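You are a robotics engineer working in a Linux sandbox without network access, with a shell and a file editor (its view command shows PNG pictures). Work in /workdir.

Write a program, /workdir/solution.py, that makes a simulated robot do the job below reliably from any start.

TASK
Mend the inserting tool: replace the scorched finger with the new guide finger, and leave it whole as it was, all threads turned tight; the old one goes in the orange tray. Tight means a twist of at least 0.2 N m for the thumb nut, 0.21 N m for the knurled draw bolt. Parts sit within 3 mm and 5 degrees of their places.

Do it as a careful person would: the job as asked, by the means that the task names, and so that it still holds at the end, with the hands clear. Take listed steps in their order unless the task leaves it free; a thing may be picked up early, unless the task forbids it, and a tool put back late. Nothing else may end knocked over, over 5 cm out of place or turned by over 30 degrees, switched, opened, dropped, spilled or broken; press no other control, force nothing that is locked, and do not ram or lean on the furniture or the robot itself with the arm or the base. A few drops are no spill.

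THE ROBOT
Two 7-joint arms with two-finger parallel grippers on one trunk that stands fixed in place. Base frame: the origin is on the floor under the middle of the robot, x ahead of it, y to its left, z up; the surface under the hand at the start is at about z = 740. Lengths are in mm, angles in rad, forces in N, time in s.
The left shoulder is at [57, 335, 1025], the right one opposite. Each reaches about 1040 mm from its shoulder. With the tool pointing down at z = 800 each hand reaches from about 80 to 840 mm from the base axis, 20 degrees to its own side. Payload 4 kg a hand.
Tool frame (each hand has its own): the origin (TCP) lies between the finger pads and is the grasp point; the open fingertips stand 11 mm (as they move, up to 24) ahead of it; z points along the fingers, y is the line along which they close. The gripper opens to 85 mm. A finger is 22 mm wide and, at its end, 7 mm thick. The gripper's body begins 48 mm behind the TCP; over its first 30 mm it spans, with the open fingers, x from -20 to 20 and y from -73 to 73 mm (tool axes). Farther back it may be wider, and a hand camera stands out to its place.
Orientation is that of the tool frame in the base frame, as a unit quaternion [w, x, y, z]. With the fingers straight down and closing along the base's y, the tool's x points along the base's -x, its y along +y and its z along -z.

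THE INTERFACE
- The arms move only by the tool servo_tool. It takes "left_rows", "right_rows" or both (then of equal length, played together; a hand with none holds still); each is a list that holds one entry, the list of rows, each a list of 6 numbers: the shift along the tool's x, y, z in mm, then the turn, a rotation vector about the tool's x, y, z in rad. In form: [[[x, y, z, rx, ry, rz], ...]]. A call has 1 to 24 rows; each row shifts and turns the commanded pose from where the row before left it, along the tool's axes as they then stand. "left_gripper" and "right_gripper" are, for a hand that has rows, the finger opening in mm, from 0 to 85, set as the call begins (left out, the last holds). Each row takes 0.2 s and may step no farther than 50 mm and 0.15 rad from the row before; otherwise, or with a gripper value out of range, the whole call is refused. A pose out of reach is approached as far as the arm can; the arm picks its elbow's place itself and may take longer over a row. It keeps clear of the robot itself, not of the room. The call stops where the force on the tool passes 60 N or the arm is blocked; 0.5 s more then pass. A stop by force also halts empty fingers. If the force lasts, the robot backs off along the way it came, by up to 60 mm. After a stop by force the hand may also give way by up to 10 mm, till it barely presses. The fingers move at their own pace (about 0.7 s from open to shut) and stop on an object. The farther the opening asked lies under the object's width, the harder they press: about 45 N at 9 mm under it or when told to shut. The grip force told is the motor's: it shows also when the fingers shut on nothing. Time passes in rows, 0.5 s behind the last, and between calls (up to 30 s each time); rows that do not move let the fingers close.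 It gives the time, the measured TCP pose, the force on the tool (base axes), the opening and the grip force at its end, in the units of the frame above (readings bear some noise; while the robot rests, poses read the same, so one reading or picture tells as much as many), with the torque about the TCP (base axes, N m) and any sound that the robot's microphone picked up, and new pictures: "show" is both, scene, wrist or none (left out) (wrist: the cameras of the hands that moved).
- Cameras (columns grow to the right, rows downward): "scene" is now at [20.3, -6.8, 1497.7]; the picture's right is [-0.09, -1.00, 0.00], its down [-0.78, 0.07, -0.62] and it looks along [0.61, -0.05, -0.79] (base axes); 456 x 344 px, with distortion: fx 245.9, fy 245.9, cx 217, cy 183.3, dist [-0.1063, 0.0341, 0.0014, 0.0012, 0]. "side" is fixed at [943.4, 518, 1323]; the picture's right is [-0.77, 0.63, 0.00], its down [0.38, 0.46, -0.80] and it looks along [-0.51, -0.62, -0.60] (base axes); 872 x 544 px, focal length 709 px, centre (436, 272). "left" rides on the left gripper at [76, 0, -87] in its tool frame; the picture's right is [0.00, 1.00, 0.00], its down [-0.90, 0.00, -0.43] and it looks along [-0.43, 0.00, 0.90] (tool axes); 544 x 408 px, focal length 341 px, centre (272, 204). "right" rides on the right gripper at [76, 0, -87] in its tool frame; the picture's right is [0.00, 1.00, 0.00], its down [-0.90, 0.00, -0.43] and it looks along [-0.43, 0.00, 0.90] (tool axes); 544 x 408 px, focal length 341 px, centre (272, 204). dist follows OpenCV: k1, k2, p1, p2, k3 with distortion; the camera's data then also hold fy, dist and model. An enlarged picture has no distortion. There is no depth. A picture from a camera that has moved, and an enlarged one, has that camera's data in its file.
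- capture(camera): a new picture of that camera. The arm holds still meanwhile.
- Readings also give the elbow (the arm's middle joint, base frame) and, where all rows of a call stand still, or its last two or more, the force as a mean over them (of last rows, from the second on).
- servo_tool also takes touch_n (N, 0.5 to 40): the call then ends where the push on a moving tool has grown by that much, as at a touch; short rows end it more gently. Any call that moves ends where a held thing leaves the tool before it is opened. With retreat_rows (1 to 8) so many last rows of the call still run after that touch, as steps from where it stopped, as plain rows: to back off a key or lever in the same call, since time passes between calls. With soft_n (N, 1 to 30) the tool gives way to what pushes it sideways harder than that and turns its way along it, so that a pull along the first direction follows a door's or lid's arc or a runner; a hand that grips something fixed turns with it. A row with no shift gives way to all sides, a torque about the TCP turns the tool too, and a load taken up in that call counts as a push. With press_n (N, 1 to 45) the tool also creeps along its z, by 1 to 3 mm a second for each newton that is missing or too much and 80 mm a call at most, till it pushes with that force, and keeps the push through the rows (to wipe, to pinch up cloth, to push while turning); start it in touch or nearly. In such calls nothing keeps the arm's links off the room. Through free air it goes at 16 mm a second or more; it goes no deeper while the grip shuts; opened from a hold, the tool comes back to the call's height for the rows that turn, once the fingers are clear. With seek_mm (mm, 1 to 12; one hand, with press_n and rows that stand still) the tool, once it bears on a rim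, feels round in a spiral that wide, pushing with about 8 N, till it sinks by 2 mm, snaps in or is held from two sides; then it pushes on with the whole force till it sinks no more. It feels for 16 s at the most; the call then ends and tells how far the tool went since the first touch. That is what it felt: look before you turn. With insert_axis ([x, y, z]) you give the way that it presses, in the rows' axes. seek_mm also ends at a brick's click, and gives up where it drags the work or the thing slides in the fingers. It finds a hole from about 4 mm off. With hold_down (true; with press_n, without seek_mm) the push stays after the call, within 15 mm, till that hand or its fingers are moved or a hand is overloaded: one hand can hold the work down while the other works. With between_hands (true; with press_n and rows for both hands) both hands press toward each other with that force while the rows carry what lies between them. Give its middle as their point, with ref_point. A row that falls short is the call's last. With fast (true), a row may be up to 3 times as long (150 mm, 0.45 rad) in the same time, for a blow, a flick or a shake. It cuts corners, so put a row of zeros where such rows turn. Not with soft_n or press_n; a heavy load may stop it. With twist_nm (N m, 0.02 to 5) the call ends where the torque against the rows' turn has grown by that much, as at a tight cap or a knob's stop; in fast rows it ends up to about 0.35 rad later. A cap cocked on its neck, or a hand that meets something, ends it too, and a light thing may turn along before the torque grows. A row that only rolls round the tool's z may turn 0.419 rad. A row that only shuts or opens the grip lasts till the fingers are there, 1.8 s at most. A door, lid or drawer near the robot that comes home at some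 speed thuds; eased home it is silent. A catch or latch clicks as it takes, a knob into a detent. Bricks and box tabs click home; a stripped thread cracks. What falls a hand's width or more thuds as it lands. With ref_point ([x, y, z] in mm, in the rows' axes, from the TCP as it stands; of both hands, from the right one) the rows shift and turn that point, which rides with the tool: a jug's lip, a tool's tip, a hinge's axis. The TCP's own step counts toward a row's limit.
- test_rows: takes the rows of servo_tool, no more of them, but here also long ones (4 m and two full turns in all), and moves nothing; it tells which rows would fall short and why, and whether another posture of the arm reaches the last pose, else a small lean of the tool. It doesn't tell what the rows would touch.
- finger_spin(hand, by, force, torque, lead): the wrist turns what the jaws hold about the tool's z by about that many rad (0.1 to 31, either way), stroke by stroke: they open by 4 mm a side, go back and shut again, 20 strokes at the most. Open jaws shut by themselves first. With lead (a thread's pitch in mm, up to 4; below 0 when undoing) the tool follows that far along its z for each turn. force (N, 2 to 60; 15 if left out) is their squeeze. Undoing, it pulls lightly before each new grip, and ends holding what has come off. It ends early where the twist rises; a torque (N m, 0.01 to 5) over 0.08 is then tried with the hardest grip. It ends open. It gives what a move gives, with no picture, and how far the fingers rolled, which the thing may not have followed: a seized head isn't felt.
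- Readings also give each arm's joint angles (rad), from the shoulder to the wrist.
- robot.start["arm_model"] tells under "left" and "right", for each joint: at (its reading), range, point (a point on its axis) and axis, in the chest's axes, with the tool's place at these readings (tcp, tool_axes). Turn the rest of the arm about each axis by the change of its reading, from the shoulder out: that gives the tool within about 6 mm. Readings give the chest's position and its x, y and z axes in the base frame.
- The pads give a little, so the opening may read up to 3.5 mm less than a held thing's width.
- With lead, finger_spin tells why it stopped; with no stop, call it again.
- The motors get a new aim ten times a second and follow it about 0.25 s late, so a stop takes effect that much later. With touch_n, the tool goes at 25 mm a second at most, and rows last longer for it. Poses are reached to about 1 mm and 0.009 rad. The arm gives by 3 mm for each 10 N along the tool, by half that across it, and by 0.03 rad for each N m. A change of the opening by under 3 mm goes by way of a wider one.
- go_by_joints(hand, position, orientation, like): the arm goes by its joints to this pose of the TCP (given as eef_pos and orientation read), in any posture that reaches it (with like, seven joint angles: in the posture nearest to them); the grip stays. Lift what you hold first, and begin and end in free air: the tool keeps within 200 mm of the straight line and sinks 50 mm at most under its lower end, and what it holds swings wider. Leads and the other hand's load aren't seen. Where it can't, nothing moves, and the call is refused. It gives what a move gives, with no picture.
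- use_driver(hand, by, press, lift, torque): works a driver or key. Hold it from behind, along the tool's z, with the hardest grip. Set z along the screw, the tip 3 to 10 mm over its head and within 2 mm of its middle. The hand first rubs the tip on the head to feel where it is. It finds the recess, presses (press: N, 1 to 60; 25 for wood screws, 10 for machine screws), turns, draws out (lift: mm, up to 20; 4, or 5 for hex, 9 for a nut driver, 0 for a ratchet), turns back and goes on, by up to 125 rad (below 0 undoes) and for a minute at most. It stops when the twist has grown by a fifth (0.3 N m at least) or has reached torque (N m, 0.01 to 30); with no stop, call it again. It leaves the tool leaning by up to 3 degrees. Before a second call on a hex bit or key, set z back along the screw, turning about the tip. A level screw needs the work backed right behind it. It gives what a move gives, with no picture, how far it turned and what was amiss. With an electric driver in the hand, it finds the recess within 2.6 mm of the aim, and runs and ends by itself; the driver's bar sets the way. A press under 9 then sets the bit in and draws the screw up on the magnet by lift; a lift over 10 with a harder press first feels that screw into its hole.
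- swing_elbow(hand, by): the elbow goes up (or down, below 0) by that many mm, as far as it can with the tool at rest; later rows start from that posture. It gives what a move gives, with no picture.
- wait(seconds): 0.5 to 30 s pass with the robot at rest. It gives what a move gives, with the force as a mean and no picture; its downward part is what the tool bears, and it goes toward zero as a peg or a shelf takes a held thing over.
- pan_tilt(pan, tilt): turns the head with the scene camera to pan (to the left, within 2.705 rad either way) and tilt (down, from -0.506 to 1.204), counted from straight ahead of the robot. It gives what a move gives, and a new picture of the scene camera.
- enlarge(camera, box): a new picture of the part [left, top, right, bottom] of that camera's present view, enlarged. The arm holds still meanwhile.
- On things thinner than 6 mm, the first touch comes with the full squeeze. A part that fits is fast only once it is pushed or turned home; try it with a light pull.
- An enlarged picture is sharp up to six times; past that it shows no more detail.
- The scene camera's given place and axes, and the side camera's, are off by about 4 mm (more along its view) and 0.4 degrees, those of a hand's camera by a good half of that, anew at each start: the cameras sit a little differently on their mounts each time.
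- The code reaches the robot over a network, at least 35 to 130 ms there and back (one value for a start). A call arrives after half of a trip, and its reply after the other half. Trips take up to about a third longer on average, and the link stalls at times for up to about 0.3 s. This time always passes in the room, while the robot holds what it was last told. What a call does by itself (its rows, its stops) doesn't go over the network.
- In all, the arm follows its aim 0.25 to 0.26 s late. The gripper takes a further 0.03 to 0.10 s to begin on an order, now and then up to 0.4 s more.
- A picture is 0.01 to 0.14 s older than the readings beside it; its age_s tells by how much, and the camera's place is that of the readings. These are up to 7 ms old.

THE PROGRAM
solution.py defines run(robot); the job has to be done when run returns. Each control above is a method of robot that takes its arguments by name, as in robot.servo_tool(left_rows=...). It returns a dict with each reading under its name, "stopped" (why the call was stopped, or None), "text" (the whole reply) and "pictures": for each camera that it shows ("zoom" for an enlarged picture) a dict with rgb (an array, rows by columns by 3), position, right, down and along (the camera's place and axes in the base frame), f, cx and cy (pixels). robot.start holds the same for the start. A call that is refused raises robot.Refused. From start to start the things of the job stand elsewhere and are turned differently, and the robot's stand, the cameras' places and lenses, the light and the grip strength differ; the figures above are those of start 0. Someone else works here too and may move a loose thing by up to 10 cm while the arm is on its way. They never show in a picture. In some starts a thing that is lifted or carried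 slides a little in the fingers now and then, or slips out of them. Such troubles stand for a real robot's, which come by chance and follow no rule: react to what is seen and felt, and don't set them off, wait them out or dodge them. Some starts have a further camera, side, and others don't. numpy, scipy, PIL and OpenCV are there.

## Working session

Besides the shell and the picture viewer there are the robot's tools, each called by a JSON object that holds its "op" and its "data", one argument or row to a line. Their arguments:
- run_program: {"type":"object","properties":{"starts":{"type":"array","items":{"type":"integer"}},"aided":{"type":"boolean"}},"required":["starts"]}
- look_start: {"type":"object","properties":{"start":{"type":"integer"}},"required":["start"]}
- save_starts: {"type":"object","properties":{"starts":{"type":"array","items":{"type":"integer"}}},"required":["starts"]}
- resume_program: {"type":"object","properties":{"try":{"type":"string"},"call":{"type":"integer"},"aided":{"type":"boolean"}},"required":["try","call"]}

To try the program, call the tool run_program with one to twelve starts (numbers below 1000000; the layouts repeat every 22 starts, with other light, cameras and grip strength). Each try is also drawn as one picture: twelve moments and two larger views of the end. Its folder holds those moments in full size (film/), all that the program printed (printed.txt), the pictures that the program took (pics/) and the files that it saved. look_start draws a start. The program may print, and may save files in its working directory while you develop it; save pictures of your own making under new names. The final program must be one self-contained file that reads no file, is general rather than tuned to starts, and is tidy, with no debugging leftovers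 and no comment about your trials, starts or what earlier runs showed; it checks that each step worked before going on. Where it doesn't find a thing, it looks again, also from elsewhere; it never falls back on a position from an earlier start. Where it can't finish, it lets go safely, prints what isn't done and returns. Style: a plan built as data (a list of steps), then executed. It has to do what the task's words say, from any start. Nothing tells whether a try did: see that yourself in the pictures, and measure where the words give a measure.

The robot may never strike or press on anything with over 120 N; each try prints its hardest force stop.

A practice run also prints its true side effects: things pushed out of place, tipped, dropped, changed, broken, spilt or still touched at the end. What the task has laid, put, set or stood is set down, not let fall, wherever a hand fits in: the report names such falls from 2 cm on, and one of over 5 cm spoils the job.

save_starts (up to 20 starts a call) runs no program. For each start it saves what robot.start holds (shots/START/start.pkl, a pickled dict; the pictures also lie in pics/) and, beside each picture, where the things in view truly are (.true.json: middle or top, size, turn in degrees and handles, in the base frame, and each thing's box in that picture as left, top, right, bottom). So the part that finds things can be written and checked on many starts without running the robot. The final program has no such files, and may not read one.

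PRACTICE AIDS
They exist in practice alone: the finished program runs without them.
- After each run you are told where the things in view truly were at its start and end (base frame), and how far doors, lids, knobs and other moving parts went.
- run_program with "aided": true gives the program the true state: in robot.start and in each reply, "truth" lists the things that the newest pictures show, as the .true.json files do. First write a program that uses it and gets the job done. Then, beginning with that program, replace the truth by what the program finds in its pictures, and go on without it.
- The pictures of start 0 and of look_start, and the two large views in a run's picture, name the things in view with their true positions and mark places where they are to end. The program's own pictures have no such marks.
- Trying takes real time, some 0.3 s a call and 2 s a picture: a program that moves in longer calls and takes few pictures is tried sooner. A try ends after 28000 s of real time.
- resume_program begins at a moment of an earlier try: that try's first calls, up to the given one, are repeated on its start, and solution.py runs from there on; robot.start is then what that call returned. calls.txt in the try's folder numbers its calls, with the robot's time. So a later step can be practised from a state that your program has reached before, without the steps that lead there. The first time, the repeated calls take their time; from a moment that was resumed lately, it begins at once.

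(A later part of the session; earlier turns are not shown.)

```bash
cd /workdir && cat ed.py sl.sh pc.py vw.py mockall.sh; grep -n -E "^(>|!!|===)" runs/034_start69/log.txt | sed -n 1,60p | cut -c1-220
```

```text
def sub(p,*pairs):
    p='/workdir/src/'+p;s=open(p).read()
    for a,b in zip(pairs[::2],pairs[1::2]):
        assert s.count(a)==1,(p,a,s.count(a));s=s.replace(a,b)
    open(p,'w').write(s)
def between(p,a,b,new):
    p='/workdir/src/'+p;s=open(p).read();i=s.index(a);j=s.index(b,i) if b else len(s);open(p,'w').write(s[:i]+new+s[j:])
#!/bin/bash
# sl.sh run from to
awk -v a="^=== $2 " -v b="^=== $3 " '$0~a{f=1} $0~b{f=0} f' runs/$1/log.txt | sed -e 's/ el \[[^]]*\] \[[^]]*\]//' -e 's/stopped in row/STOP/' -e 's/([a-z]* hand): the force on the tool changed.*//' -e 's/([a-z]* hand): the torque grew.*/tq/' | cut -c1-${4:-175}
import re,glob
def pic(run,call):
    L=re.findall(r'#(\d+) (?:capture|enlarge) (\w+)',open(f'/workdir/runs/{run}/log.txt').read())
    cam=dict(L)[str(call)];k=[int(n) for n,c in L if c==cam].index(call)
    return sorted(f for f in glob.glob(f'/workdir/runs/{run}/pics/*_{cam}.png') if '/000_' not in f)[k]
if __name__=='__main__':
    import sys;from mont import mont
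    fs=[pic(a.split(':')[0],int(n)) for a in sys.argv[2:] for n in a.split(':')[1].split(',')]
    mont(fs,'/workdir/v/a.png',int(sys.argv[1]),1)
"""helpers: view(run,call) with the run's calibration"""
from vlib import *
from pc import pic
import pickle,re
def cal(run):
    S=pickle.load(open(f'runs/{run}/states.pkl','rb'));return S[max(S)][2]
def view(run,n):
    f=pic(run,n);m,t,s=cal(run)['arms'][int('right' in f)]
    v=hide_hand(View(load(f),t));v.remount(m,s);return v
def marks(v,kind,p,Q,scale=3,crop=600,reach=2):
    pts,n=v.outline(kind.shape,p,Q);px=v.pixel(pts@Q.T+p);off,w=v.edges(px,n,reach)
    im=cv2.resize((v.rgb[:,:,::-1]*255).astype(np.uint8),None,fx=scale,fy=scale,interpolation=cv2.INTER_CUBIC)
    for q,o,k in zip((px+.5)*scale-.5,off,w):cv2.circle(im,(int(round(q[0])),int(round(q[1]))),2,(0,int(255*k*(abs(o)<1.2)),int(255*(1-k*(abs(o)<1.2)))),-1)
    c=(v.pixel(p+Q@kind.middle)+.5)*scale
    return cv2.getRectSubPix(im,(crop,crop),(float(c[0]),float(c[1])))
#!/bin/bash
seq 0 21 | OMP_NUM_THREADS=1 xargs -P2 -I{} sh -c "python3 mock.py {} $* > mockout/{}.txt 2>&1"
for i in $(seq 0 21); do echo "$i: $(tail -4 mockout/$i.txt | cut -c1-150 | tr '\n' '|')"; done
1:=== 0 find_tool [] call 0 t=0
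16:> calibrated left [455.1 650.9 738.7] 89.95 [-0.5 -2.9 -5.6] [-0.  -0.2 -0. ] [0. 0. 0.]
17:=== 1 survey [] call 14 t=34.6
20:> sighting 0.00 [523.7 651.5 738.7] tilt 0 (match 0.19)
21:> sighting 0.00 [371.  659.1 738.7] tilt 0 (match 0.30)
24:> sighting 0.87 [385.6 331.3 737. ] tilt 0 (match 0.91)
25:> sighting 0.72 [515.4 440.9 738.7] tilt 0 (match 0.92)
26:=== 2 unscrew ['draw bolt'] call 18 t=40.7
64:=== 3 bring ['draw bolt', 'table'] call 55 t=122.2
65:> choose draw bolt tool->table left exact True gripyaw 225 tilt 55 off [ 10.4  10.4 100.3] to [300.  665.5 741.1] yaw -173 tilt 82 posture [183.7   1.2   2.2] [110.7   1.4  -0.5] 1.0s
66:> choose draw bolt tool->table left exact True gripyaw 225 tilt 55 off [ 10.4  10.4 100.3] to [300.  665.5 741.1] yaw -173 tilt 82 posture [183.7   1.2   2.2] [110.7   1.4  -0.5] 1.0s
68:> take draw bolt tool TRUE-belief [-0.2 -0.9  0.9] at [455.0, 650.0, 822.0] yaw 52.0 (belief 90) tilt 0 (belief 0)
76:> taken draw bolt TRUE-belief [ 0.3 -0.4  1.6] at [456.0, 652.0, 910.0] yaw 53.0 (belief 90) tilt 0 (belief 0)
77:> choose draw bolt hand->table left exact False gripyaw 225 tilt 55 off [ 10.3  10.2 100.2] to [299.9 665.5 741.1] yaw -173 tilt 82 posture [171.    1.3   2.1] [110.8   1.4  -0.5] 0.4s
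81:> load draw bolt TRUE-belief [-0.1  1.3 -0.8] at [300.0, 714.0, 781.0] yaw -179.0 (belief -172) tilt 82 (belief 82)
82:> lower TRUE-belief [-0.1  1.3 -0.8] at [300.0, 714.0, 781.0] yaw -179.0 (belief -172) tilt 82 (belief 82)
85:> height 2.2
88:> released draw bolt TRUE-belief [-2.6  0.5  1.6] at [297.0, 713.0, 749.0] yaw -179.0 (belief -173) tilt 82 (belief 82)
89:=== 4 bring ['guide cap', 'table'] call 70 t=153.8
90:> choose guide cap tool->table left exact True gripyaw 270 tilt 0 off [ 0.   0.  23.9] to [400.  833.1 738.7] yaw 90 tilt 0 posture [208.1   1.    0.3] [126.    1.    0.7] 1.0s
91:> choose guide cap tool->table left exact True gripyaw 270 tilt 0 off [ 0.   0.  23.9] to [400.  833.1 738.7] yaw 90 tilt 0 posture [208.1   1.    0.3] [126.    1.    0.7] 1.0s
93:> take guide cap tool TRUE-belief [-0.2 -0.9  1. ] at [455.0, 650.0, 839.0] yaw -90.0 (belief 90) tilt 0 (belief 0)
102:> taken guide cap TRUE-belief [0.2 0.1 1.3] at [455.0, 651.0, 874.0] yaw -90.0 (belief 90) tilt 0 (belief 0)
103:> choose guide cap hand->table left exact False gripyaw 270 tilt 0 off [-0.  -0.6 23.2] to [380.  833.1 738.7] yaw 90 tilt 0 posture [197.7   1.    0.4] [136.6   1.    0.7] 0.1s
105:!! TEST drop guide cap at [437.4 690.4 865.5]
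108:!! the guide cap slipped out of the hand; trying again
110:> recover guide cap lost TRUE-belief [-125.   180.9 -111. ] at [305.0, 892.0, 751.0] yaw -9.0 (belief 90) tilt 180 (belief 0)
115:> sighting 0.11 [418.4 671.  766.6] tilt 90 (match 0.57)
118:> sighting 0.60 [304.8 894.1 738.7] tilt 0 (match 0.88)
119:> study guide cap [304.8 894.1 749.5] tilt 0
124:> from_two_sides 0.59 [305.6 892.7 741.3] tilt 0 
125:> located guide cap table [305.6 892.7 741.3] TRUE-belief [-0.6 -0.7 -1. ] at [305.0, 892.0, 751.0] yaw -9.0 (belief 0) tilt 180 (belief 0) 9s
126:=== 5 bring ['stripper', 'table'] call 93 t=187.7
127:> choose stripper tool->table left exact True gripyaw 270 tilt 0 off [ 0.  0. 84.] to [400.  813.1 738.7] yaw 90 tilt 0 posture [205.5   1.    0.4] [134.6   1.1   0.7] 0.9s
128:> choose stripper tool->table left exact True gripyaw 270 tilt 0 off [ 0.  0. 84.] to [400.  813.1 738.7] yaw 90 tilt 0 posture [205.5   1.    0.4] [134.6   1.1   0.7] 0.9s
130:> take stripper tool TRUE-belief [-0.2 -0.9  1.8] at [455.0, 650.0, 814.0] yaw -93.0 (belief 90) tilt 0 (belief 0)
138:> taken stripper TRUE-belief [-0.5 -0.3  1.7] at [453.0, 650.0, 884.0] yaw -93.0 (belief 90) tilt 1 (belief 0)
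139:> choose stripper hand->table left exact False gripyaw 270 tilt 0 off [-0.1 -0.1 83. ] to [400.  813.1 738.7] yaw 90 tilt 0 posture [185.    1.2   0.4] [134.9   1.1   0.7] 0.0s
141:!! TEST drop stripper at [421.6 752.3 874.2]
144:!! the stripper slipped out of the hand; trying again
146:> recover stripper lost 
151:> sighting 0.52 [429.3 755.  738.7] tilt 0 (match 0.83)
152:> study stripper [429.3 755.  774.2] tilt 0
157:> from_two_sides 0.53 [429.5 755.5 740.9] tilt 0 
158:> located stripper flange [429.5 755.5 740.9] TRUE-belief [-0.5 -1.5 -0.4] at [429.0, 754.0, 776.0] yaw -98.0 (belief -0) tilt 0 (belief 0) 6s
159:> choose stripper flange->table left exact True gripyaw 15 tilt 0 off [ 0.  0. 84.] to [400.  813.1 738.7] yaw -0 tilt 0 posture [160.8   1.    0.3] [134.6   1.1   0.4] 1.6s
160:> choose stripper flange->table left exact True gripyaw 15 tilt 0 off [ 0.  0. 84.] to [400.  813.1 738.7] yaw -0 tilt 0 posture [160.8   1.    0.3] [134.6   1.1   0.4] 1.7s
162:> take stripper flange TRUE-belief [-0.5 -1.5 -0.4] at [429.0, 754.0, 776.0] yaw -98.0 (belief -0) tilt 0 (belief 0)
168:> taken stripper TRUE-belief [-0.9 -1.4 -0.5] at [428.0, 754.0, 790.0] yaw -98.0 (belief -0) tilt 1 (belief 0)
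169:> choose stripper hand->table left exact True gripyaw 15 tilt 0 off [ 0.6  0.  85.1] to [400.  813.1 738.7] yaw -0 tilt 0 posture [159.2   1.    0.3] [134.5   1.1   0.4] 0.0s
173:> load stripper TRUE-belief [-0.2 -0.5 -1. ] at [398.0, 815.0, 810.0] yaw -98.0 (belief -0) tilt 1 (belief 0)
174:> lower TRUE-belief [-0.2 -0.5 -1. ] at [398.0, 815.0, 810.0] yaw -98.0 (belief -0) tilt 1 (belief 0)
177:> height 2.3
180:> released stripper TRUE-belief [-0.7 -1.4  1.8] at [399.0, 812.0, 776.0] yaw -98.0 (belief -0) tilt 0 (belief 0)
181:=== 6 unscrew ['first nut'] call 126 t=240.7
228:=== 7 bring ['first nut', 'table'] call 172 t=352.4
229:> choose first nut hand->table left exact True gripyaw 0 tilt 0 off [-0.7 -0.9 30.2] to [440.  513.1 738.7] yaw -0 tilt 0 posture [246.9   0.9  -2.3] [311.3   0.6  -1. ] 0.2s
233:> load first nut TRUE-belief [-0.3 -0.   2.5] at [438.0, 515.0, 784.0] yaw 33.0 (belief -0) tilt 0 (belief 0)
234:> lower TRUE-belief [-0.3 -0.   2.5] at [438.0, 515.0, 784.0] yaw 33.0 (belief -0) tilt 0 (belief 0)
237:> height -1.9
```

```bash
cd /workdir && cat mock.py
```

```text
"""crude kinematic mock: python3 mock.py LAYOUT [event=NAME:NTH:how] ; runs solution.py (dev build) in mockout/"""
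import sys,os,pickle,json,glob,numpy as np,cv2,importlib.util
L=int(sys.argv[1]);opt=dict(a.split('=') for a in sys.argv[2:]);out=f'/workdir/mockout/{L}'+opt.get('tag','');os.makedirs(out,exist_ok=True);os.chdir(out)
for f in glob.glob('*.png'):os.remove(f)
sp=importlib.util.spec_from_file_location('sol','/workdir/solution.py');S=importlib.util.module_from_spec(sp);sys.modules['sol']=S;sp.loader.exec_module(S)
from sol import *
from builtins import print
st=pickle.load(open(f'/workdir/shots/{L}/start.pkl','rb'));st.pop('truth',None)
TT=[t for f in glob.glob(f'/workdir/shots/{L}/pics/*.true.json') for t in json.load(open(f))['things'] if 'centre' in t]
def T(n):return next((t for t in TT if n in t['name']),None)
r=T('clamp ring') or T('guide cap');C=at(r['centre'],740);Q0=about_z(np.radians(r['yaw']));t=T('tray')
COL=dict(red=(.7,.1,.12),amber=(.72,.5,.15),brass=(.75,.58,.2),bronze=(.6,.35,.12),orange=(.75,.33,.12),cream=(.7,.66,.5),rust=(.35,.16,.1),black=(.2,.2,.2),steel=(.75,.72,.72))
class O:
    pieces=Thing.pieces
    def __init__(s,name,kind,p,Q,seat=None):s.name,s.kind,s.p,s.Q,s.seat,s.left=name,kind,np.array(p,float),Q,seat,0 if kind.thread else None;s.lifts=0
obj=[O('body',BODY,C,Q0),O('holder',HOLDER,C+Q0@[210,60,0],Q0),O('tray',TRAY,at(t['centre'],740),about_z(np.radians(t['yaw'])))];tray=obj[2]
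for n,(k,p,a) in ASSEMBLY.items():obj.append(O(n,SCORCHED if n=='finger 4' else k,C+Q0@p,Q0@about_z(a),(C+Q0@p,Q0@about_z(a))))
obj.append(O('new finger',FINGER,obj[1].p+4*UP,Q0,obj[7].seat))
def support(o,p,Q):
    """z of origin at which o rests"""
    low=(o.kind.points@Q[2]).min();mid=p+Q@o.kind.middle
    if Q[2,2]>0.98:
        if o.seat is not None:
            d=norm(flat(p-o.seat[0]))
            if d<1.5:return o.seat[0][2]+o.kind.thread
            if d<12:return o.seat[0][2]+max(o.kind.thread+2,15*(not o.kind.thread)+70*(o.kind is BOLT))
        if o.kind in(FINGER,SCORCHED) and norm(flat(p-obj[1].p))<2:return 744
    q=tray.Q.T@(mid-tray.p)
    return 740-low+(4 if abs(q[0])<63 and abs(q[1])<53 else 13.6 if norm(flat(mid-C))<85 else 0)
def settle(o):
    if o.left is not None and o.left<o.kind.thread*6.28:return
    if o.kind in(FINGER,SCORCHED) and o.Q[2,2]<0.9:o.Q=turn(swing(o.Q[:,2],unit(flat(o.Q[:,2]))))@o.Q
    o.p=at(o.p,support(o,o.p,o.Q))
    if o.seat is not None and norm(flat(o.p-o.seat[0]))<1.5:o.p=at(o.seat[0],o.p[2])
class A:pass
BARE=None
for f in sorted(glob.glob('/workdir/runs/0[2-9]*_start*/states.pkl')):
    if int(f.split('start')[1].split('/')[0])%22==L:
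        d=pickle.load(open(f,'rb')).get(2)
        if d:BC,b,th=d[2]['bench'];BARE=np.unpackbits(b)[:121*121].reshape(121,121)>0;bb=Bench(BC);[bb.add(Thing(n,getattr(S,k),p,Q)) for n,k,p,Q,_,_ in th];BARE|=ndimage.binary_dilation(bb.covered(),iterations=2)
class Robot:
    class Refused(Exception):pass
    def __init__(s):
        s.start=st;s.t=0;s.a={};s.n=0;s.rng=np.random.default_rng(1);s.scene=st['pictures']['scene']
        for h in('left','right'):
            a=A();m=Arm(s,h);a.m,a.p,a.R,a.op,a.o,a.T,a.roll=m,m.p,m.R,85.,None,0,m.roll;s.a[h]=a
    def reply(s,stopped=None):
        r=dict(time_s=round(s.t,1),stopped=stopped,text=stopped or '')
        for h,a in s.a.items():
            x,y,z,w=Rotation.from_matrix(a.R).as_quat()
            r.update({f'{h}_eef_pos':a.p.tolist(),f'{h}_orientation':[w,x,y,z],f'{h}_force':[0.,0.,0.],f'{h}_wrist_torque':[0,0,a.T],f'{h}_opening':a.op,f'{h}_grasp_force':0,f'{h}_joint angles':[0]*6+[a.roll*a.m.roll_sign],f'{h}_elbow':[0,0,0]})
        return r
    def grip(s,a,op):
        if a.o and op>a.op:o=a.o;a.o=None;a.T=0;settle(o)
        if op<a.op and not a.o:
            c=[]
            for o in obj[3:]:
                q=(np.concatenate([np.r_[x.filling,(x.points+x.points.mean(0)*[0,0,1])/[1,1,2]] for x in o.kind.shape if x.solid])@o.Q.T+o.p-a.p)@a.R
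                q=q[(abs(q[:,0])<11)&(q[:,2]<pad_reach(30))&(q[:,2]>-14)&(abs(q[:,1])<a.op/2+.5)]
                if len(q) and np.ptp(q[:,1])>max(op,2):c.append((np.ptp(q[:,1]),(q[:,1].max()+q[:,1].min())/2,o))
            if c:
                w,m,o=max(c,key=lambda c:c[0]);a.op=round(w,1);a.o=o;a.rel=(a.R.T@(o.p-a.p)-[0,m,0],a.R.T@o.Q);a.from_=o.p.copy();return
        if not a.o:a.op=op
    def event(s,a):
        o=a.o
        for e in opt.get('event','').split(','):
            if e and o:
                n,k,d,tilt=e.split(':')
                if n in o.name and getattr(o,'carries',0)+1==int(k) and norm(o.p-a.from_)>float(d) and not getattr(o,'done'+k,0):
                    setattr(o,'done'+k,1);a.o=None;a.op=0;mid=o.p+o.Q@o.kind.middle
                    if norm(flat(o.p-a.from_))>2:
                        o.Q=about_z(0.7)@turn([0,np.radians(float(tilt)),0])@about_z(np.pi/2);o.p=mid-o.Q@o.kind.middle
                    settle(o);print('MOCK slip',o.name,o.p);return True
    def servo_tool(s,touch_n=None,twist_nm=None,press_n=None,**k):
        h='left' if 'left_rows' in k else 'right';a=s.a[h];rows=k[h+'_rows'][0];assert 1<=len(rows)<=24;s.t+=.6
        if h+'_gripper' in k:
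            o=a.o;s.grip(a,k[h+'_gripper'])
            if o and not a.o and norm(o.p-a.from_)>20:o.carries=getattr(o,'carries',0)+1
        for row in rows:
            d,w=np.array(row[:3]),np.array(row[3:]);s.t+=.2
            if norm(d)>50 or norm(w)>(.419 if norm(w[:2])<1e-3 else .15):raise s.Refused(f'row {row}')
            n=int(max(norm(d)/.5 if touch_n else 1,abs(w[2])/.05 if twist_nm else 1,1));p0,R0=a.p,a.R
            for i in range(1,n+1):
                p,R=p0+R0@d*i/n,R0@turn(w*i/n);spare,bend,roll=a.m.posture(p,R);roll+=2*np.pi*round((a.roll-roll)/2/np.pi)
                if spare<0 or abs(roll)>3.6 or bend>2.1:print('MOCK limit',h,p,spare,bend,roll);return s.reply('out of reach')
                o=a.o
                if o:
                    op,oQ=p+R@a.rel[0],R@a.rel[1]
                    if o.left is not None and norm(flat(op-o.seat[0]))<3 and op[2]<o.seat[0][2]+o.kind.thread+.6:
                        o.left=min(o.left-w[2]/n,o.kind.thread*6.28+.3);a.T=min(.45,max(0,-o.left*.6))
                    if o.left is not None and o.left<o.kind.thread*6.28:
                        o.p=o.seat[0]+UP*max(o.left,0)/6.28;a.rel=(R.T@(o.p-p),a.rel[1])
                        if touch_n and p[2]>a.p[2]:return s.reply('touch')
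                        if twist_nm and a.T>twist_nm:a.p,a.R,a.roll=p,R,roll;return s.reply('twist')
                    else:
                        if touch_n and p[2]<a.p[2]-1e-6 and op[2]<support(o,op,oQ)-.3:return s.reply('touch')
                        o.p,o.Q=op,oQ
                a.p,a.R,a.roll=p,R,roll
                if s.event(a):return s.reply('a held thing left the tool')
            if not touch_n:
                pts=np.concatenate([x.filling@o.Q.T+o.p for o in obj if o is not a.o and norm(o.p-a.p)<330 for x in o.kind.shape if x.solid]+[np.zeros((1,3))])
                g=clearance(hand_boxes(a.op),a.p,a.R,pts)
                if g<-1.5:print(f'MOCK hand cuts by {g:.1f} at',a.p.round(),f't={s.t:.0f}')
        return s.reply()
    def go_by_joints(s,hand,position,orientation,like):
        a=s.a[hand];a.p=np.array(position);a.R=Rotation.from_quat(np.roll(orientation,-1)).as_matrix();a.roll=a.m.posture(a.p,a.R)[2];s.t+=3;return s.reply()
    def pan_tilt(s,**k):return s.capture('scene')
    def capture(s,camera):
        if camera=='side':raise s.Refused('no')
        if camera=='scene':pic={k:v for k,v in s.scene.items() if k!='dist'}
        else:
            a=s.a[camera];pic=dict(rgb=np.zeros((408,544,3)),position=a.p+a.R@[76,0,-87],right=a.R[:,1],down=a.R@[-.902,0,-.431],along=a.R@[-.431,0,.902],f=341,cx=272,cy=204)
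        v=View(pic,BENCH_GREY);K=2;im=np.zeros((v.size[1]*K,v.size[0]*K,3),np.float32);ys,xs=np.mgrid[:im.shape[0],:im.shape[1]]
        ray=np.dstack([((xs+.5)/K-.5-v.centre[0])/v.f[0],((ys+.5)/K-.5-v.centre[1])/v.f[1],np.ones(xs.shape)])@v.axes.T;g=(v.origin+ray*((740-v.origin[2])/np.minimum(ray[...,2:],-1e-3))-C)@Q0
        im[:]=(.2,.35,.2);im[(g[...,1]>-225)&(g[...,1]<450)&(g[...,0]<400)]=BENCH_GREY;im[(g[...,1]>150)&(g[...,1]<350)&(abs(g[...,0])<170)]=(.8,.75,.7);im[(g[...,0]<-430)&(g[...,1]>-225)]=(.3,.3,.1)
        if BARE is not None:
            w=(g@Q0.T+C-BC)[...,:2]/10+60;k=np.clip(np.round(w).astype(int),0,120);im[:]=(.2,.35,.2);im[BARE[k[...,0],k[...,1]]]=BENCH_GREY
        for i,(pc,_,px) in enumerate(v.hulls([x for o in obj for x in o.pieces() if x.solid or x.traced])):
            c=np.array(COL.get(pc.colour,(.5,.45,.4) if pc.solid else (.3,.3,.3)))*(1-.13*(i%3))
            if not pc.solid and not pc.colour and np.ptp(pc.points[:,0])>40:c=BENCH_GREY
            v.fill(im,(px+.5)*K-.5,tuple(map(float,c)))
        pic['rgb']=np.uint8(np.clip(cv2.resize(im,tuple(v.size),interpolation=cv2.INTER_AREA),0,1)*255);s.n+=1
        if 'pics' in opt:cv2.imwrite(f'{s.n:03d}.png',pic['rgb'][...,::-1])
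        return dict(s.reply(),pictures={camera:pic})
S.run(Robot())
bad=[(o.name,(o.p-o.seat[0]).round(),o.left) for o in obj[3:] if o.kind is not SCORCHED and(norm(o.p-o.seat[0])>1 or(o.left or -1)>-.35)]
print('layout',L,'OK' if not bad and norm(obj[7].p-tray.p)<65 else bad)
```

```bash
cd /workdir && sed -n 108,126p runs/034_start69/log.txt | cut -c1-150; grep -n -E "from_two_sides|located guide cap|capture" runs/034_start71/log.txt | tail -22 | cut -c1-200; cat vlib.py mont.py
```

```text
!! the guide cap slipped out of the hand; trying again
  #83 capture side None
> recover guide cap lost TRUE-belief [-125.   180.9 -111. ] at [305.0, 892.0, 751.0] yaw -9.0 (belief 90) tilt 180 (belief 0)
  #84 [174.2] l rows=1 gripp=72.0: [430.6 711.1 874.4] lean [ 0.1 -0.2] y-0 F [-0.  -0.2 -0.1] T -0.01 op 72.1 0 j7 1.2 el [-4  7  6] [ 318  459 1332]
  #85 [175.3] l rows=3: [430.5 710.6 910.8] lean [ 0.1 -0.1] y-0 F [-0.6  1.   0.1] T 0.01 op 72.1 0 j7 1.1 el [-4  7  6] [ 305  450 1346]
  #86 [177.0] l rows=5 gripp=85.0: [390.8 725.1 914.2] lean [17.4 -6.4] y-20 F [0.2 0.1 0.6] T 0.02 op 84.7 0 j7 1.8 el [-8  6  4] [ 217  503 1373]
  #87 capture left None
> sighting 0.11 [418.4 671.  766.6] tilt 90 (match 0.57)
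  #88 [179.3] l rows=4 gripp=85.0: [ 398.6  737.8 1014.9] lean [ 14.4 -11.7] y-40 F [-0.7 -0.8 -0.2] T 0.0 op 84.7 0 j7 2.0 el [-9  6  4] [ 209  515 1
  #89 capture left None
> sighting 0.60 [304.8 894.1 738.7] tilt 0 (match 0.88)
> study guide cap [304.8 894.1 749.5] tilt 0
  #90 [182.9] l rows=7 gripp=85.0: [295.5 898.8 889.1] lean [ 0. -0.] y-20 F [ 1.  -0.2  1. ] T -0.04 op 84.7 0 j7 1.8 el [-9  9  5] [ 250  601 1289]
  #91 capture left None
  #92 [187.7] l rows=20 gripp=85.0: [310.1 883.9 891.3] lean [0. 0.] y120 F [-0.1 -0.4 -0.3] T -0.04 op 84.7 0 j7 -0.5 el [-7 10 10] [ 323  574 1246]
  #93 capture left None
> from_two_sides 0.59 [305.6 892.7 741.3] tilt 0 
> located guide cap table [305.6 892.7 741.3] TRUE-belief [-0.6 -0.7 -1. ] at [305.0, 892.0, 751.0] yaw -9.0 (belief 0) tilt 180 (belief 0) 9s
=== 5 bring ['stripper', 'table'] call 93 t=187.7
936:  #661 capture side None
947:  #669 capture left None
958:  #675 capture left None
960:> located guide cap table [741.7 262.  739.5] TRUE-belief [ 0.3 -0.   0.7] at [742.0, 262.0, 751.0] yaw -108.0 (belief -0) tilt 180 (belief 0) 2s
962:  #676 capture side None
974:  #685 capture left None
982:  #690 capture left None
1084:  #757 capture left None
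1095:  #763 capture left None
1097:> located guide cap table [701.9 241.5 739.5] TRUE-belief [0.1 0.5 0.7] at [702.0, 242.0, 751.0] yaw -63.0 (belief 45) tilt 180 (belief 0) 1s
1099:  #764 capture side None
1111:  #773 capture left None
1117:  #776 capture left None
1123:  #779 capture left None
1140:  #781 capture left None
1145:  #783 capture left None
1156:  #788 capture side None
1161:  #792 capture left None
1165:  #794 capture left None
1168:  #797 capture left None
1169:> from_two_sides 0.60 [727.4 278.7 760.8] tilt 180 
1170:> located guide cap table [727.4 278.7 760.8] TRUE-belief [-0.4  0.3  0.9] at [727.0, 279.0, 751.0] yaw -82.0 (belief -180) tilt 180 (belief 180) 6s
import json,glob,sys,os,time
for _f in('a_geom','b_parts','c_see'):exec(open(f'/workdir/src/{_f}.py').read())
from mont import mont
np.set_printoptions(precision=2,suppress=True,linewidth=200)
def load(f):
    d=json.load(open(f[:-4]+'.json'));d['rgb']=cv2.imread(f)[:,:,::-1].copy()
    for k in('position','right','down','along'):d[k]=np.array(d[k])
    return d
def hide_hand(v,opening=85):
    o,A=v.given;cam=np.array([[0,1,0],[-.902,0,-.431],[-.431,0,.902]]).T;R=A@cam.T;p=o-R@[76,0,-87]
    P=[Piece(block(*2*(b[3:5]+b[6]),-b[5]-b[6],b[5]+b[6])+b[:3]).moved(p,R) for b in hand_boxes(opening)[:8]]
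    v.hidden=v.mask(P,3);return v
def draw(v,items,scale=2,crop=None):
    im=cv2.resize((v.rgb[:,:,::-1]*255*np.where(v.hidden,0.6,1)[...,None]+v.hidden[...,None]*np.array([60,0,0])).clip(0,255).astype(np.uint8),None,fx=scale,fy=scale,interpolation=cv2.INTER_CUBIC)
    allp=[]
    for shape,p,Q in items:
        pts,n=v.outline(shape,p,Q);px=(v.pixel(pts@Q.T+p)+0.5)*scale-0.5;allp.append(px)
        for q in px: cv2.circle(im,(int(round(q[0])),int(round(q[1]))),1 if scale>2 else 0,(0,255,0),-1)
    if crop and len(np.concatenate(allp)):
        c=np.concatenate(allp);c=((c.min(0)+c.max(0))/2).astype(int)
        im=cv2.getRectSubPix(im,(crop,crop),(float(c[0]),float(c[1])))
    return im
def truth(s,name):
    o=[]
    for f in glob.glob(f'/workdir/shots/{s%22}/pics/*.true.json'):
        o+=[t for t in json.load(open(f))['things'] if name in t['name'] and 'centre' in t]
    return o
import sys,cv2,numpy as np
def mont(files,out,cols,scale=1.0,labels=None):
    ims=[cv2.imread(f) if isinstance(f,str) else f for f in files]
    ims=[cv2.resize(i,None,fx=scale,fy=scale,interpolation=cv2.INTER_AREA if scale<1 else cv2.INTER_CUBIC) for i in ims]
    h=max(i.shape[0] for i in ims);w=max(i.shape[1] for i in ims)
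    rows=(len(ims)+cols-1)//cols
    M=np.zeros((rows*h,cols*w,3),np.uint8)
    for k,i in enumerate(ims):
        r,c=divmod(k,cols);M[r*h:r*h+i.shape[0],c*w:c*w+i.shape[1]]=i
        lab=labels[k] if labels else (files[k][-28:] if isinstance(files[k],str) else str(k))
        cv2.putText(M,lab,(c*w+3,r*h+14),0,0.45,(0,255,255),1)
    cv2.imwrite(out,M)
if __name__=='__main__':
    mont(sys.argv[4:],sys.argv[1],int(sys.argv[2]),float(sys.argv[3]))
```

```bash
cd /workdir && python3 pc.py 2 034_start69:91,93 034_start71:794,797 && grep -n -E "guide cap" runs/034_start71/log.txt | cut -c1-200 | tail -30
```

```text
1082:> choose guide cap hand->table left exact False gripyaw 345 tilt 5 off [-0.6  0.2 23. ] to [702.2 242.1 739.5] yaw 45 tilt 0 posture [31.   1.5 -1.1] [107.5   1.   -1. ] 0.0s
1085:> load guide cap TRUE-belief [0.2 0.3 0.4] at [703.0, 243.0, 786.0] yaw -64.0 (belief 45) tilt 180 (belief 0)
1092:> released guide cap TRUE-belief [ 0.2 -0.3  0.8] at [702.0, 242.0, 751.0] yaw -63.0 (belief 45) tilt 180 (belief 0)
1093:> choose guide cap table->tool left exact True gripyaw 240 tilt 5 off [ 0.6  1.  23.9] to [711.3  66.9 828. ] yaw 45 tilt 0 posture [96.2  1.   1. ] [36.   1.4  0.8] 0.3s
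1097:> located guide cap table [701.9 241.5 739.5] TRUE-belief [0.1 0.5 0.7] at [702.0, 242.0, 751.0] yaw -63.0 (belief 45) tilt 180 (belief 0) 1s
1098:> choose guide cap table->tool left exact True gripyaw 240 tilt 5 off [ 0.6  1.  23.9] to [711.3  66.9 828. ] yaw 45 tilt 0 posture [96.1  1.   1. ] [36.   1.4  0.8] 0.3s
1100:> take guide cap table TRUE-belief [0.1 0.5 0.7] at [702.0, 242.0, 751.0] yaw -63.0 (belief 45) tilt 180 (belief 0)
1107:> taken guide cap TRUE-belief [ 0.2  0.2 -0.2] at [702.0, 241.0, 765.0] yaw -64.0 (belief 45) tilt 180 (belief 0)
1108:> choose guide cap hand->tool left exact True gripyaw 240 tilt 5 off [ 0.7  1.3 23.8] to [711.3  66.9 828. ] yaw 45 tilt 0 posture [95.1  1.1  1. ] [36.2  1.4  0.8] 0.0s
1112:!! the guide cap has slid by 27 mm in the fingers
1113:> load guide cap TRUE-belief [-0.7 -2.7  8.7] at [710.0, 67.0, 893.0] yaw -64.0 (belief 40) tilt 180 (belief 35)
1114:> choose guide cap hand->table left exact False gripyaw 240 tilt 40 off [ 5.6  9.7 29.4] to [702.2 242.1 739.5] yaw 40 tilt 0 posture [23.5  1.5  0.9] [118.4   0.9   1.9] 0.0s
1118:!! the guide cap has slid by 35 mm in the fingers
1119:> load guide cap TRUE-belief [-0.1 -1.3 21. ] at [702.0, 245.0, 795.0] yaw -66.0 (belief 33) tilt 144 (belief 43)
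1120:> choose guide cap hand->table left exact False gripyaw 240 tilt 84 off [13.1 22.8 29.2] to [692.6 267.  767.4] yaw 63 tilt 90 posture [117.6   1.    1.8] [36.3  1.4  0.2] 0.1s
1124:!! the guide cap has slid by 18 mm in the fingers
1125:> load guide cap TRUE-belief [ 5.2 -3.2 18.4] at [716.0, 255.0, 815.0] yaw -18.0 (belief 71) tilt 169 (belief 76)
1135:<run_path>.Trouble: the guide cap could not be brought to the tool
1137:!! FAILED step 20 bring ['guide cap', 'tool'] call 779: Trouble the guide cap could not be brought to the tool
1138:> choose guide cap hand->table left exact False gripyaw 240 tilt 69 off [13.9 24.  26.6] to [682.2 262.1 739.5] yaw 26 tilt 0 posture [32.3  1.5  0.2] [27.8  1.7  2.2] 0.3s
1141:!! the guide cap has slid by 11 mm in the fingers
1142:> load guide cap TRUE-belief [-0.4  8.7  3.6] at [684.0, 278.0, 797.0] yaw -73.0 (belief 26) tilt 115 (belief 2)
1143:> choose guide cap hand->table left exact False gripyaw 240 tilt 72 off [10.5 18.1 19.1] to [697.4 271.7 767.4] yaw 26 tilt 90 posture [33.1  1.7  2.1] [25.   1.6  0.8] 0.3s
1146:> load guide cap TRUE-belief [ 1.1 -2.5  9.5] at [703.0, 259.0, 812.0] yaw -54.0 (belief 26) tilt 157 (belief 90)
1152:!! the place for the guide cap is not as it was; choosing anew
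1153:> choose guide cap hand->table left exact False gripyaw 240 tilt 72 off [10.5 18.1 19.1] to [768.2 371.  767.4] yaw -34 tilt 90 posture [21.9  1.6  0.8] [86.9  1.1  1.7] 0.3s
1155:!! the guide cap slipped out of the hand; trying again
1157:> recover guide cap lost TRUE-belief [-25.7 -68.8 -48.9] at [727.0, 279.0, 751.0] yaw -82.0 (belief -25) tilt 180 (belief 89)
1163:> study guide cap [727.6 278.1 750.2] tilt 0
1170:> located guide cap table [727.4 278.7 760.8] TRUE-belief [-0.4  0.3  0.9] at [727.0, 279.0, 751.0] yaw -82.0 (belief -180) tilt 180 (belief 180) 6s
```

View /workdir/v/a.png

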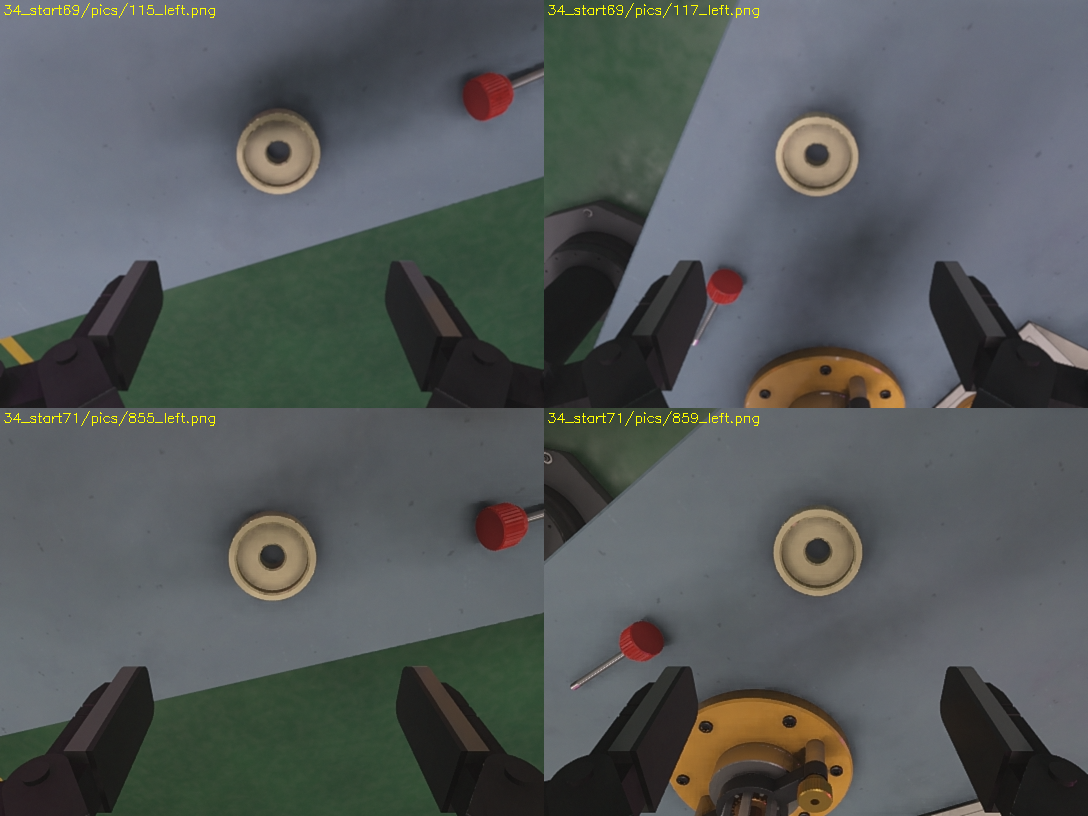

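```bash
cd /workdir && cat g5.py | head -30; grep -n -E "^(>|!!|===)|capture left" runs/034_start67/log.txt | awk '/=== 13/{f=1} f' | cut -c1-200 | sed -n 8,60p
```

```text
from vlib import *
def calib(s):
    info=json.loads(open(f'runs/026_start{s}/printed.txt').read().strip().split('\n')[-1])
    fs=[x for x in sorted(glob.glob(f'runs/026_start{s}/pics/*_{info["side"]}.png')) if '/000_' not in x]
    V=[hide_hand(View(load(f))) for f in fs]+[View(load(sorted(glob.glob(f'runs/026_start{s}/pics/*_zoom.png'))[-1]))]
    p,Q=at(info['C'],740),about_z(info['yaw'])
    def pose_of(x):
        for w in V:w.remount(x[4:])
        return p+x[:3],about_z(x[3])@Q
    x,q=fit_edges(V[:4],TOOL.shape,pose_of,[5,5,2,.05,2,2,2,.005,.005,.005],(9,7,5,3,2,2))
    return V,*pose_of(x),x[4:]
def dims(make,g,cases,spread,reaches=(9,7,5,4,3,2.5,2,2)):
    g=np.array(g,float)
    for reach in reaches:
        K=make(g);A=[];b=[]
        for c in cases:
            v=c[0]
            if c[3] is not None:q,c[1],c[2]=fit_pose([v],K,c[1],c[2],c[3])
            p,Q=c[1:3]
            for i,pc in enumerate(K.shape):
                if not pc.traced:continue
                sh=[Piece(o.points,o.colour,j==i,o.solid) for j,o in enumerate(K.shape)]
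                pts,n=v.outline(sh,p,Q)
                if len(pts)<3:continue
                px=v.pixel(pts@Q.T+p);off,w=v.edges(px,n,reach)
                idx=np.argmin(np.linalg.norm(pts[:,None]-pc.points[None],axis=2),1);J=[]
                for k in range(len(g)):
                    h=g.copy();h[k]+=.01;dP=(make(h).shape[i].points-pc.points)[idx]
                    J.append(np.sum((v.pixel((pts+dP)@Q.T+p)-px)*n,1)/.01)
                w=w/(1+(off/(reach/2))**2);A.append(np.array(J).T*w[:,None]);b.append(off*w)
379:> taken new finger TRUE-belief [ 0.2 -0.   1.2] at [615.0, -160.0, 854.0] yaw -90.0 (belief -90) tilt 0 (belief 0)
380:> choose new finger hand->tool left exact True gripyaw 90 tilt 12 off [-0.  -2.1 76.2] to [537.4  59.7 757.7] yaw 150 tilt 0 posture [22.4  1.4 -0.9] [170.9   1.    1.5] 0.0s
383:!! TEST drop new finger at [585.6 -77.  874.2]
386:!! the new finger slipped out of the hand; trying again
388:> recover new finger lost TRUE-belief [-25.1  92.8 -77.9] at [555.0, 30.0, 797.0] yaw -90.0 (belief -142) tilt 0 (belief 6)
392:  #290 capture left None
393:> sighting 0.29 [704.7 -83.5 745.8] tilt 93 (match 0.58)
394:> study new finger [ 713.4 -121.2  743.6] tilt 93
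396:  #292 capture left None
400:  #296 capture left None
401:> from_two_sides 0.41 [ 714.6 -135.6  746.7] tilt 90 
402:> located new finger table [ 714.6 -135.6  746.7] TRUE-belief [-68.6  43.7  -2.6] at [638.0, -54.0, 744.0] yaw -54.0 (belief -168) tilt 93 (belief 90) 8s
423:!! FAILED step 13 bring ['new finger', 'tool'] call 296: Trouble neither hand can move the new finger
```

```bash
cd /workdir && sed -n 30,40p g5.py; python3 pc.py 2 034_start67:290,292,296; grep -n -E "^(>|!!|===)|capture" runs/034_start68/log.txt | tail -50 | cut -c1-170
```

```text
                w=w/(1+(off/(reach/2))**2);A.append(np.array(J).T*w[:,None]);b.append(off*w)
        A=np.concatenate(A);b=np.concatenate(b);g=g+np.linalg.solve(A.T@A+np.eye(len(g))*spread,A.T@b)
    return g
if __name__=='__main__':
    cases=[];ims=[]
    for s in [0,2,4,7,13,15,21]:
        V,p,Q,m=calib(s);cases.append([V[-1],p+Q@[210,60,0],Q,None]);cases.append([V[5],p+Q@[210,60,0],Q,None])
    def make(g):
        a,b,t,x,r,zb,bx,by,bz,cx,cy,cz=g
        return Kind(fold=2,shape=[*(Piece(block(a-bx/2,b,0,t,s*(a+bx/2)/2),'steel') for s in(-1,1)),*(Piece(drum(r,t,zb,s*x)) for s in(-1,1)),Piece(block(bx,by,0,bz),'cream'),Piece(block(cx,cy,bz,cz),'cream'),*[Piece(q.points+[0,0,4],None,False) for q in FINGER.shape]])
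    g=dims(make,[37,22,1.5,26.5,4.5,4.5,31,27,4,21,21,20],cases,3,(12,9,7,5,4,3,2.5,2,2));print(g)
222:> sighting 0.24 [441.6 727.1 752.4] tilt 90 (match 0.63)
223:> study first nut [434.8 722.  752.4] tilt 90
225:  #167 capture left None
227:  #169 capture left None
228:> from_two_sides 0.09 [431.4 695.9 752.4] tilt 90 
230:  #171 capture left None
231:> sighting 0.13 [473.9 578.9 740.3] tilt 0 (match 0.52)
232:> study first nut [473.9 578.9 748.8] tilt 0
234:  #173 capture left None
236:  #175 capture left None
237:> from_two_sides 0.08 [480.1 590.4 754. ] tilt 0 
239:  #177 capture left None
240:> sighting 0.18 [429.7 380.5 752.4] tilt 90 (match 0.79)
241:> study first nut [422.  377.  752.4] tilt 90
243:  #179 capture left None
245:  #181 capture left None
246:> from_two_sides 0.13 [412.3 377.4 752.4] tilt 90 
248:  #183 capture left None
249:> sighting 0.26 [425.8 563.6 752.4] tilt 90 (match 0.64)
250:> study first nut [428.8 571.5 752.4] tilt 90
252:  #185 capture left None
254:  #187 capture left None
255:> from_two_sides 0.11 [435.4 568.5 752.4] tilt 90 
257:  #189 capture left None
258:> sighting 0.14 [442.6 606.7 752.4] tilt 90 (match 0.65)
259:> study first nut [439.4 598.8 752.4] tilt 90
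261:  #191 capture left None
263:  #193 capture left None
264:> from_two_sides 0.15 [433.9 579.5 740.3] tilt 0 
267:  #196 capture left None
268:> sighting 0.16 [423.7 386.2 752.4] tilt 90 (match 0.68)
269:> study first nut [415.9 382.7 752.4] tilt 90
271:  #198 capture left None
273:  #200 capture left None
274:> from_two_sides 0.18 [407.7 382.8 752.4] tilt 90 
276:  #202 capture left None
277:> sighting 0.29 [416.4 416.  752.4] tilt 90 (match 0.58)
278:> study first nut [413.3 408.1 752.4] tilt 90
280:  #204 capture left None
282:  #206 capture left None
283:> from_two_sides 0.13 [421.7 403.9 766.1] tilt 90 
285:  #208 capture left None
286:> sighting 0.08 [460.3 700.3 752.4] tilt 90 (match 0.63)
288:  #210 capture left None
289:> sighting 0.12 [511.6 635.1 752.4] tilt 90 (match 0.54)
290:> study first nut [519.1 631.2 752.4] tilt 90
292:  #212 capture left None
294:  #214 capture left None
295:> from_two_sides 0.19 [519.3 636.9 752.5] tilt 90 
313:!! FAILED step 7 bring ['first nut', 'table'] call 214: Trouble the first nut is nowhere to be seen
```

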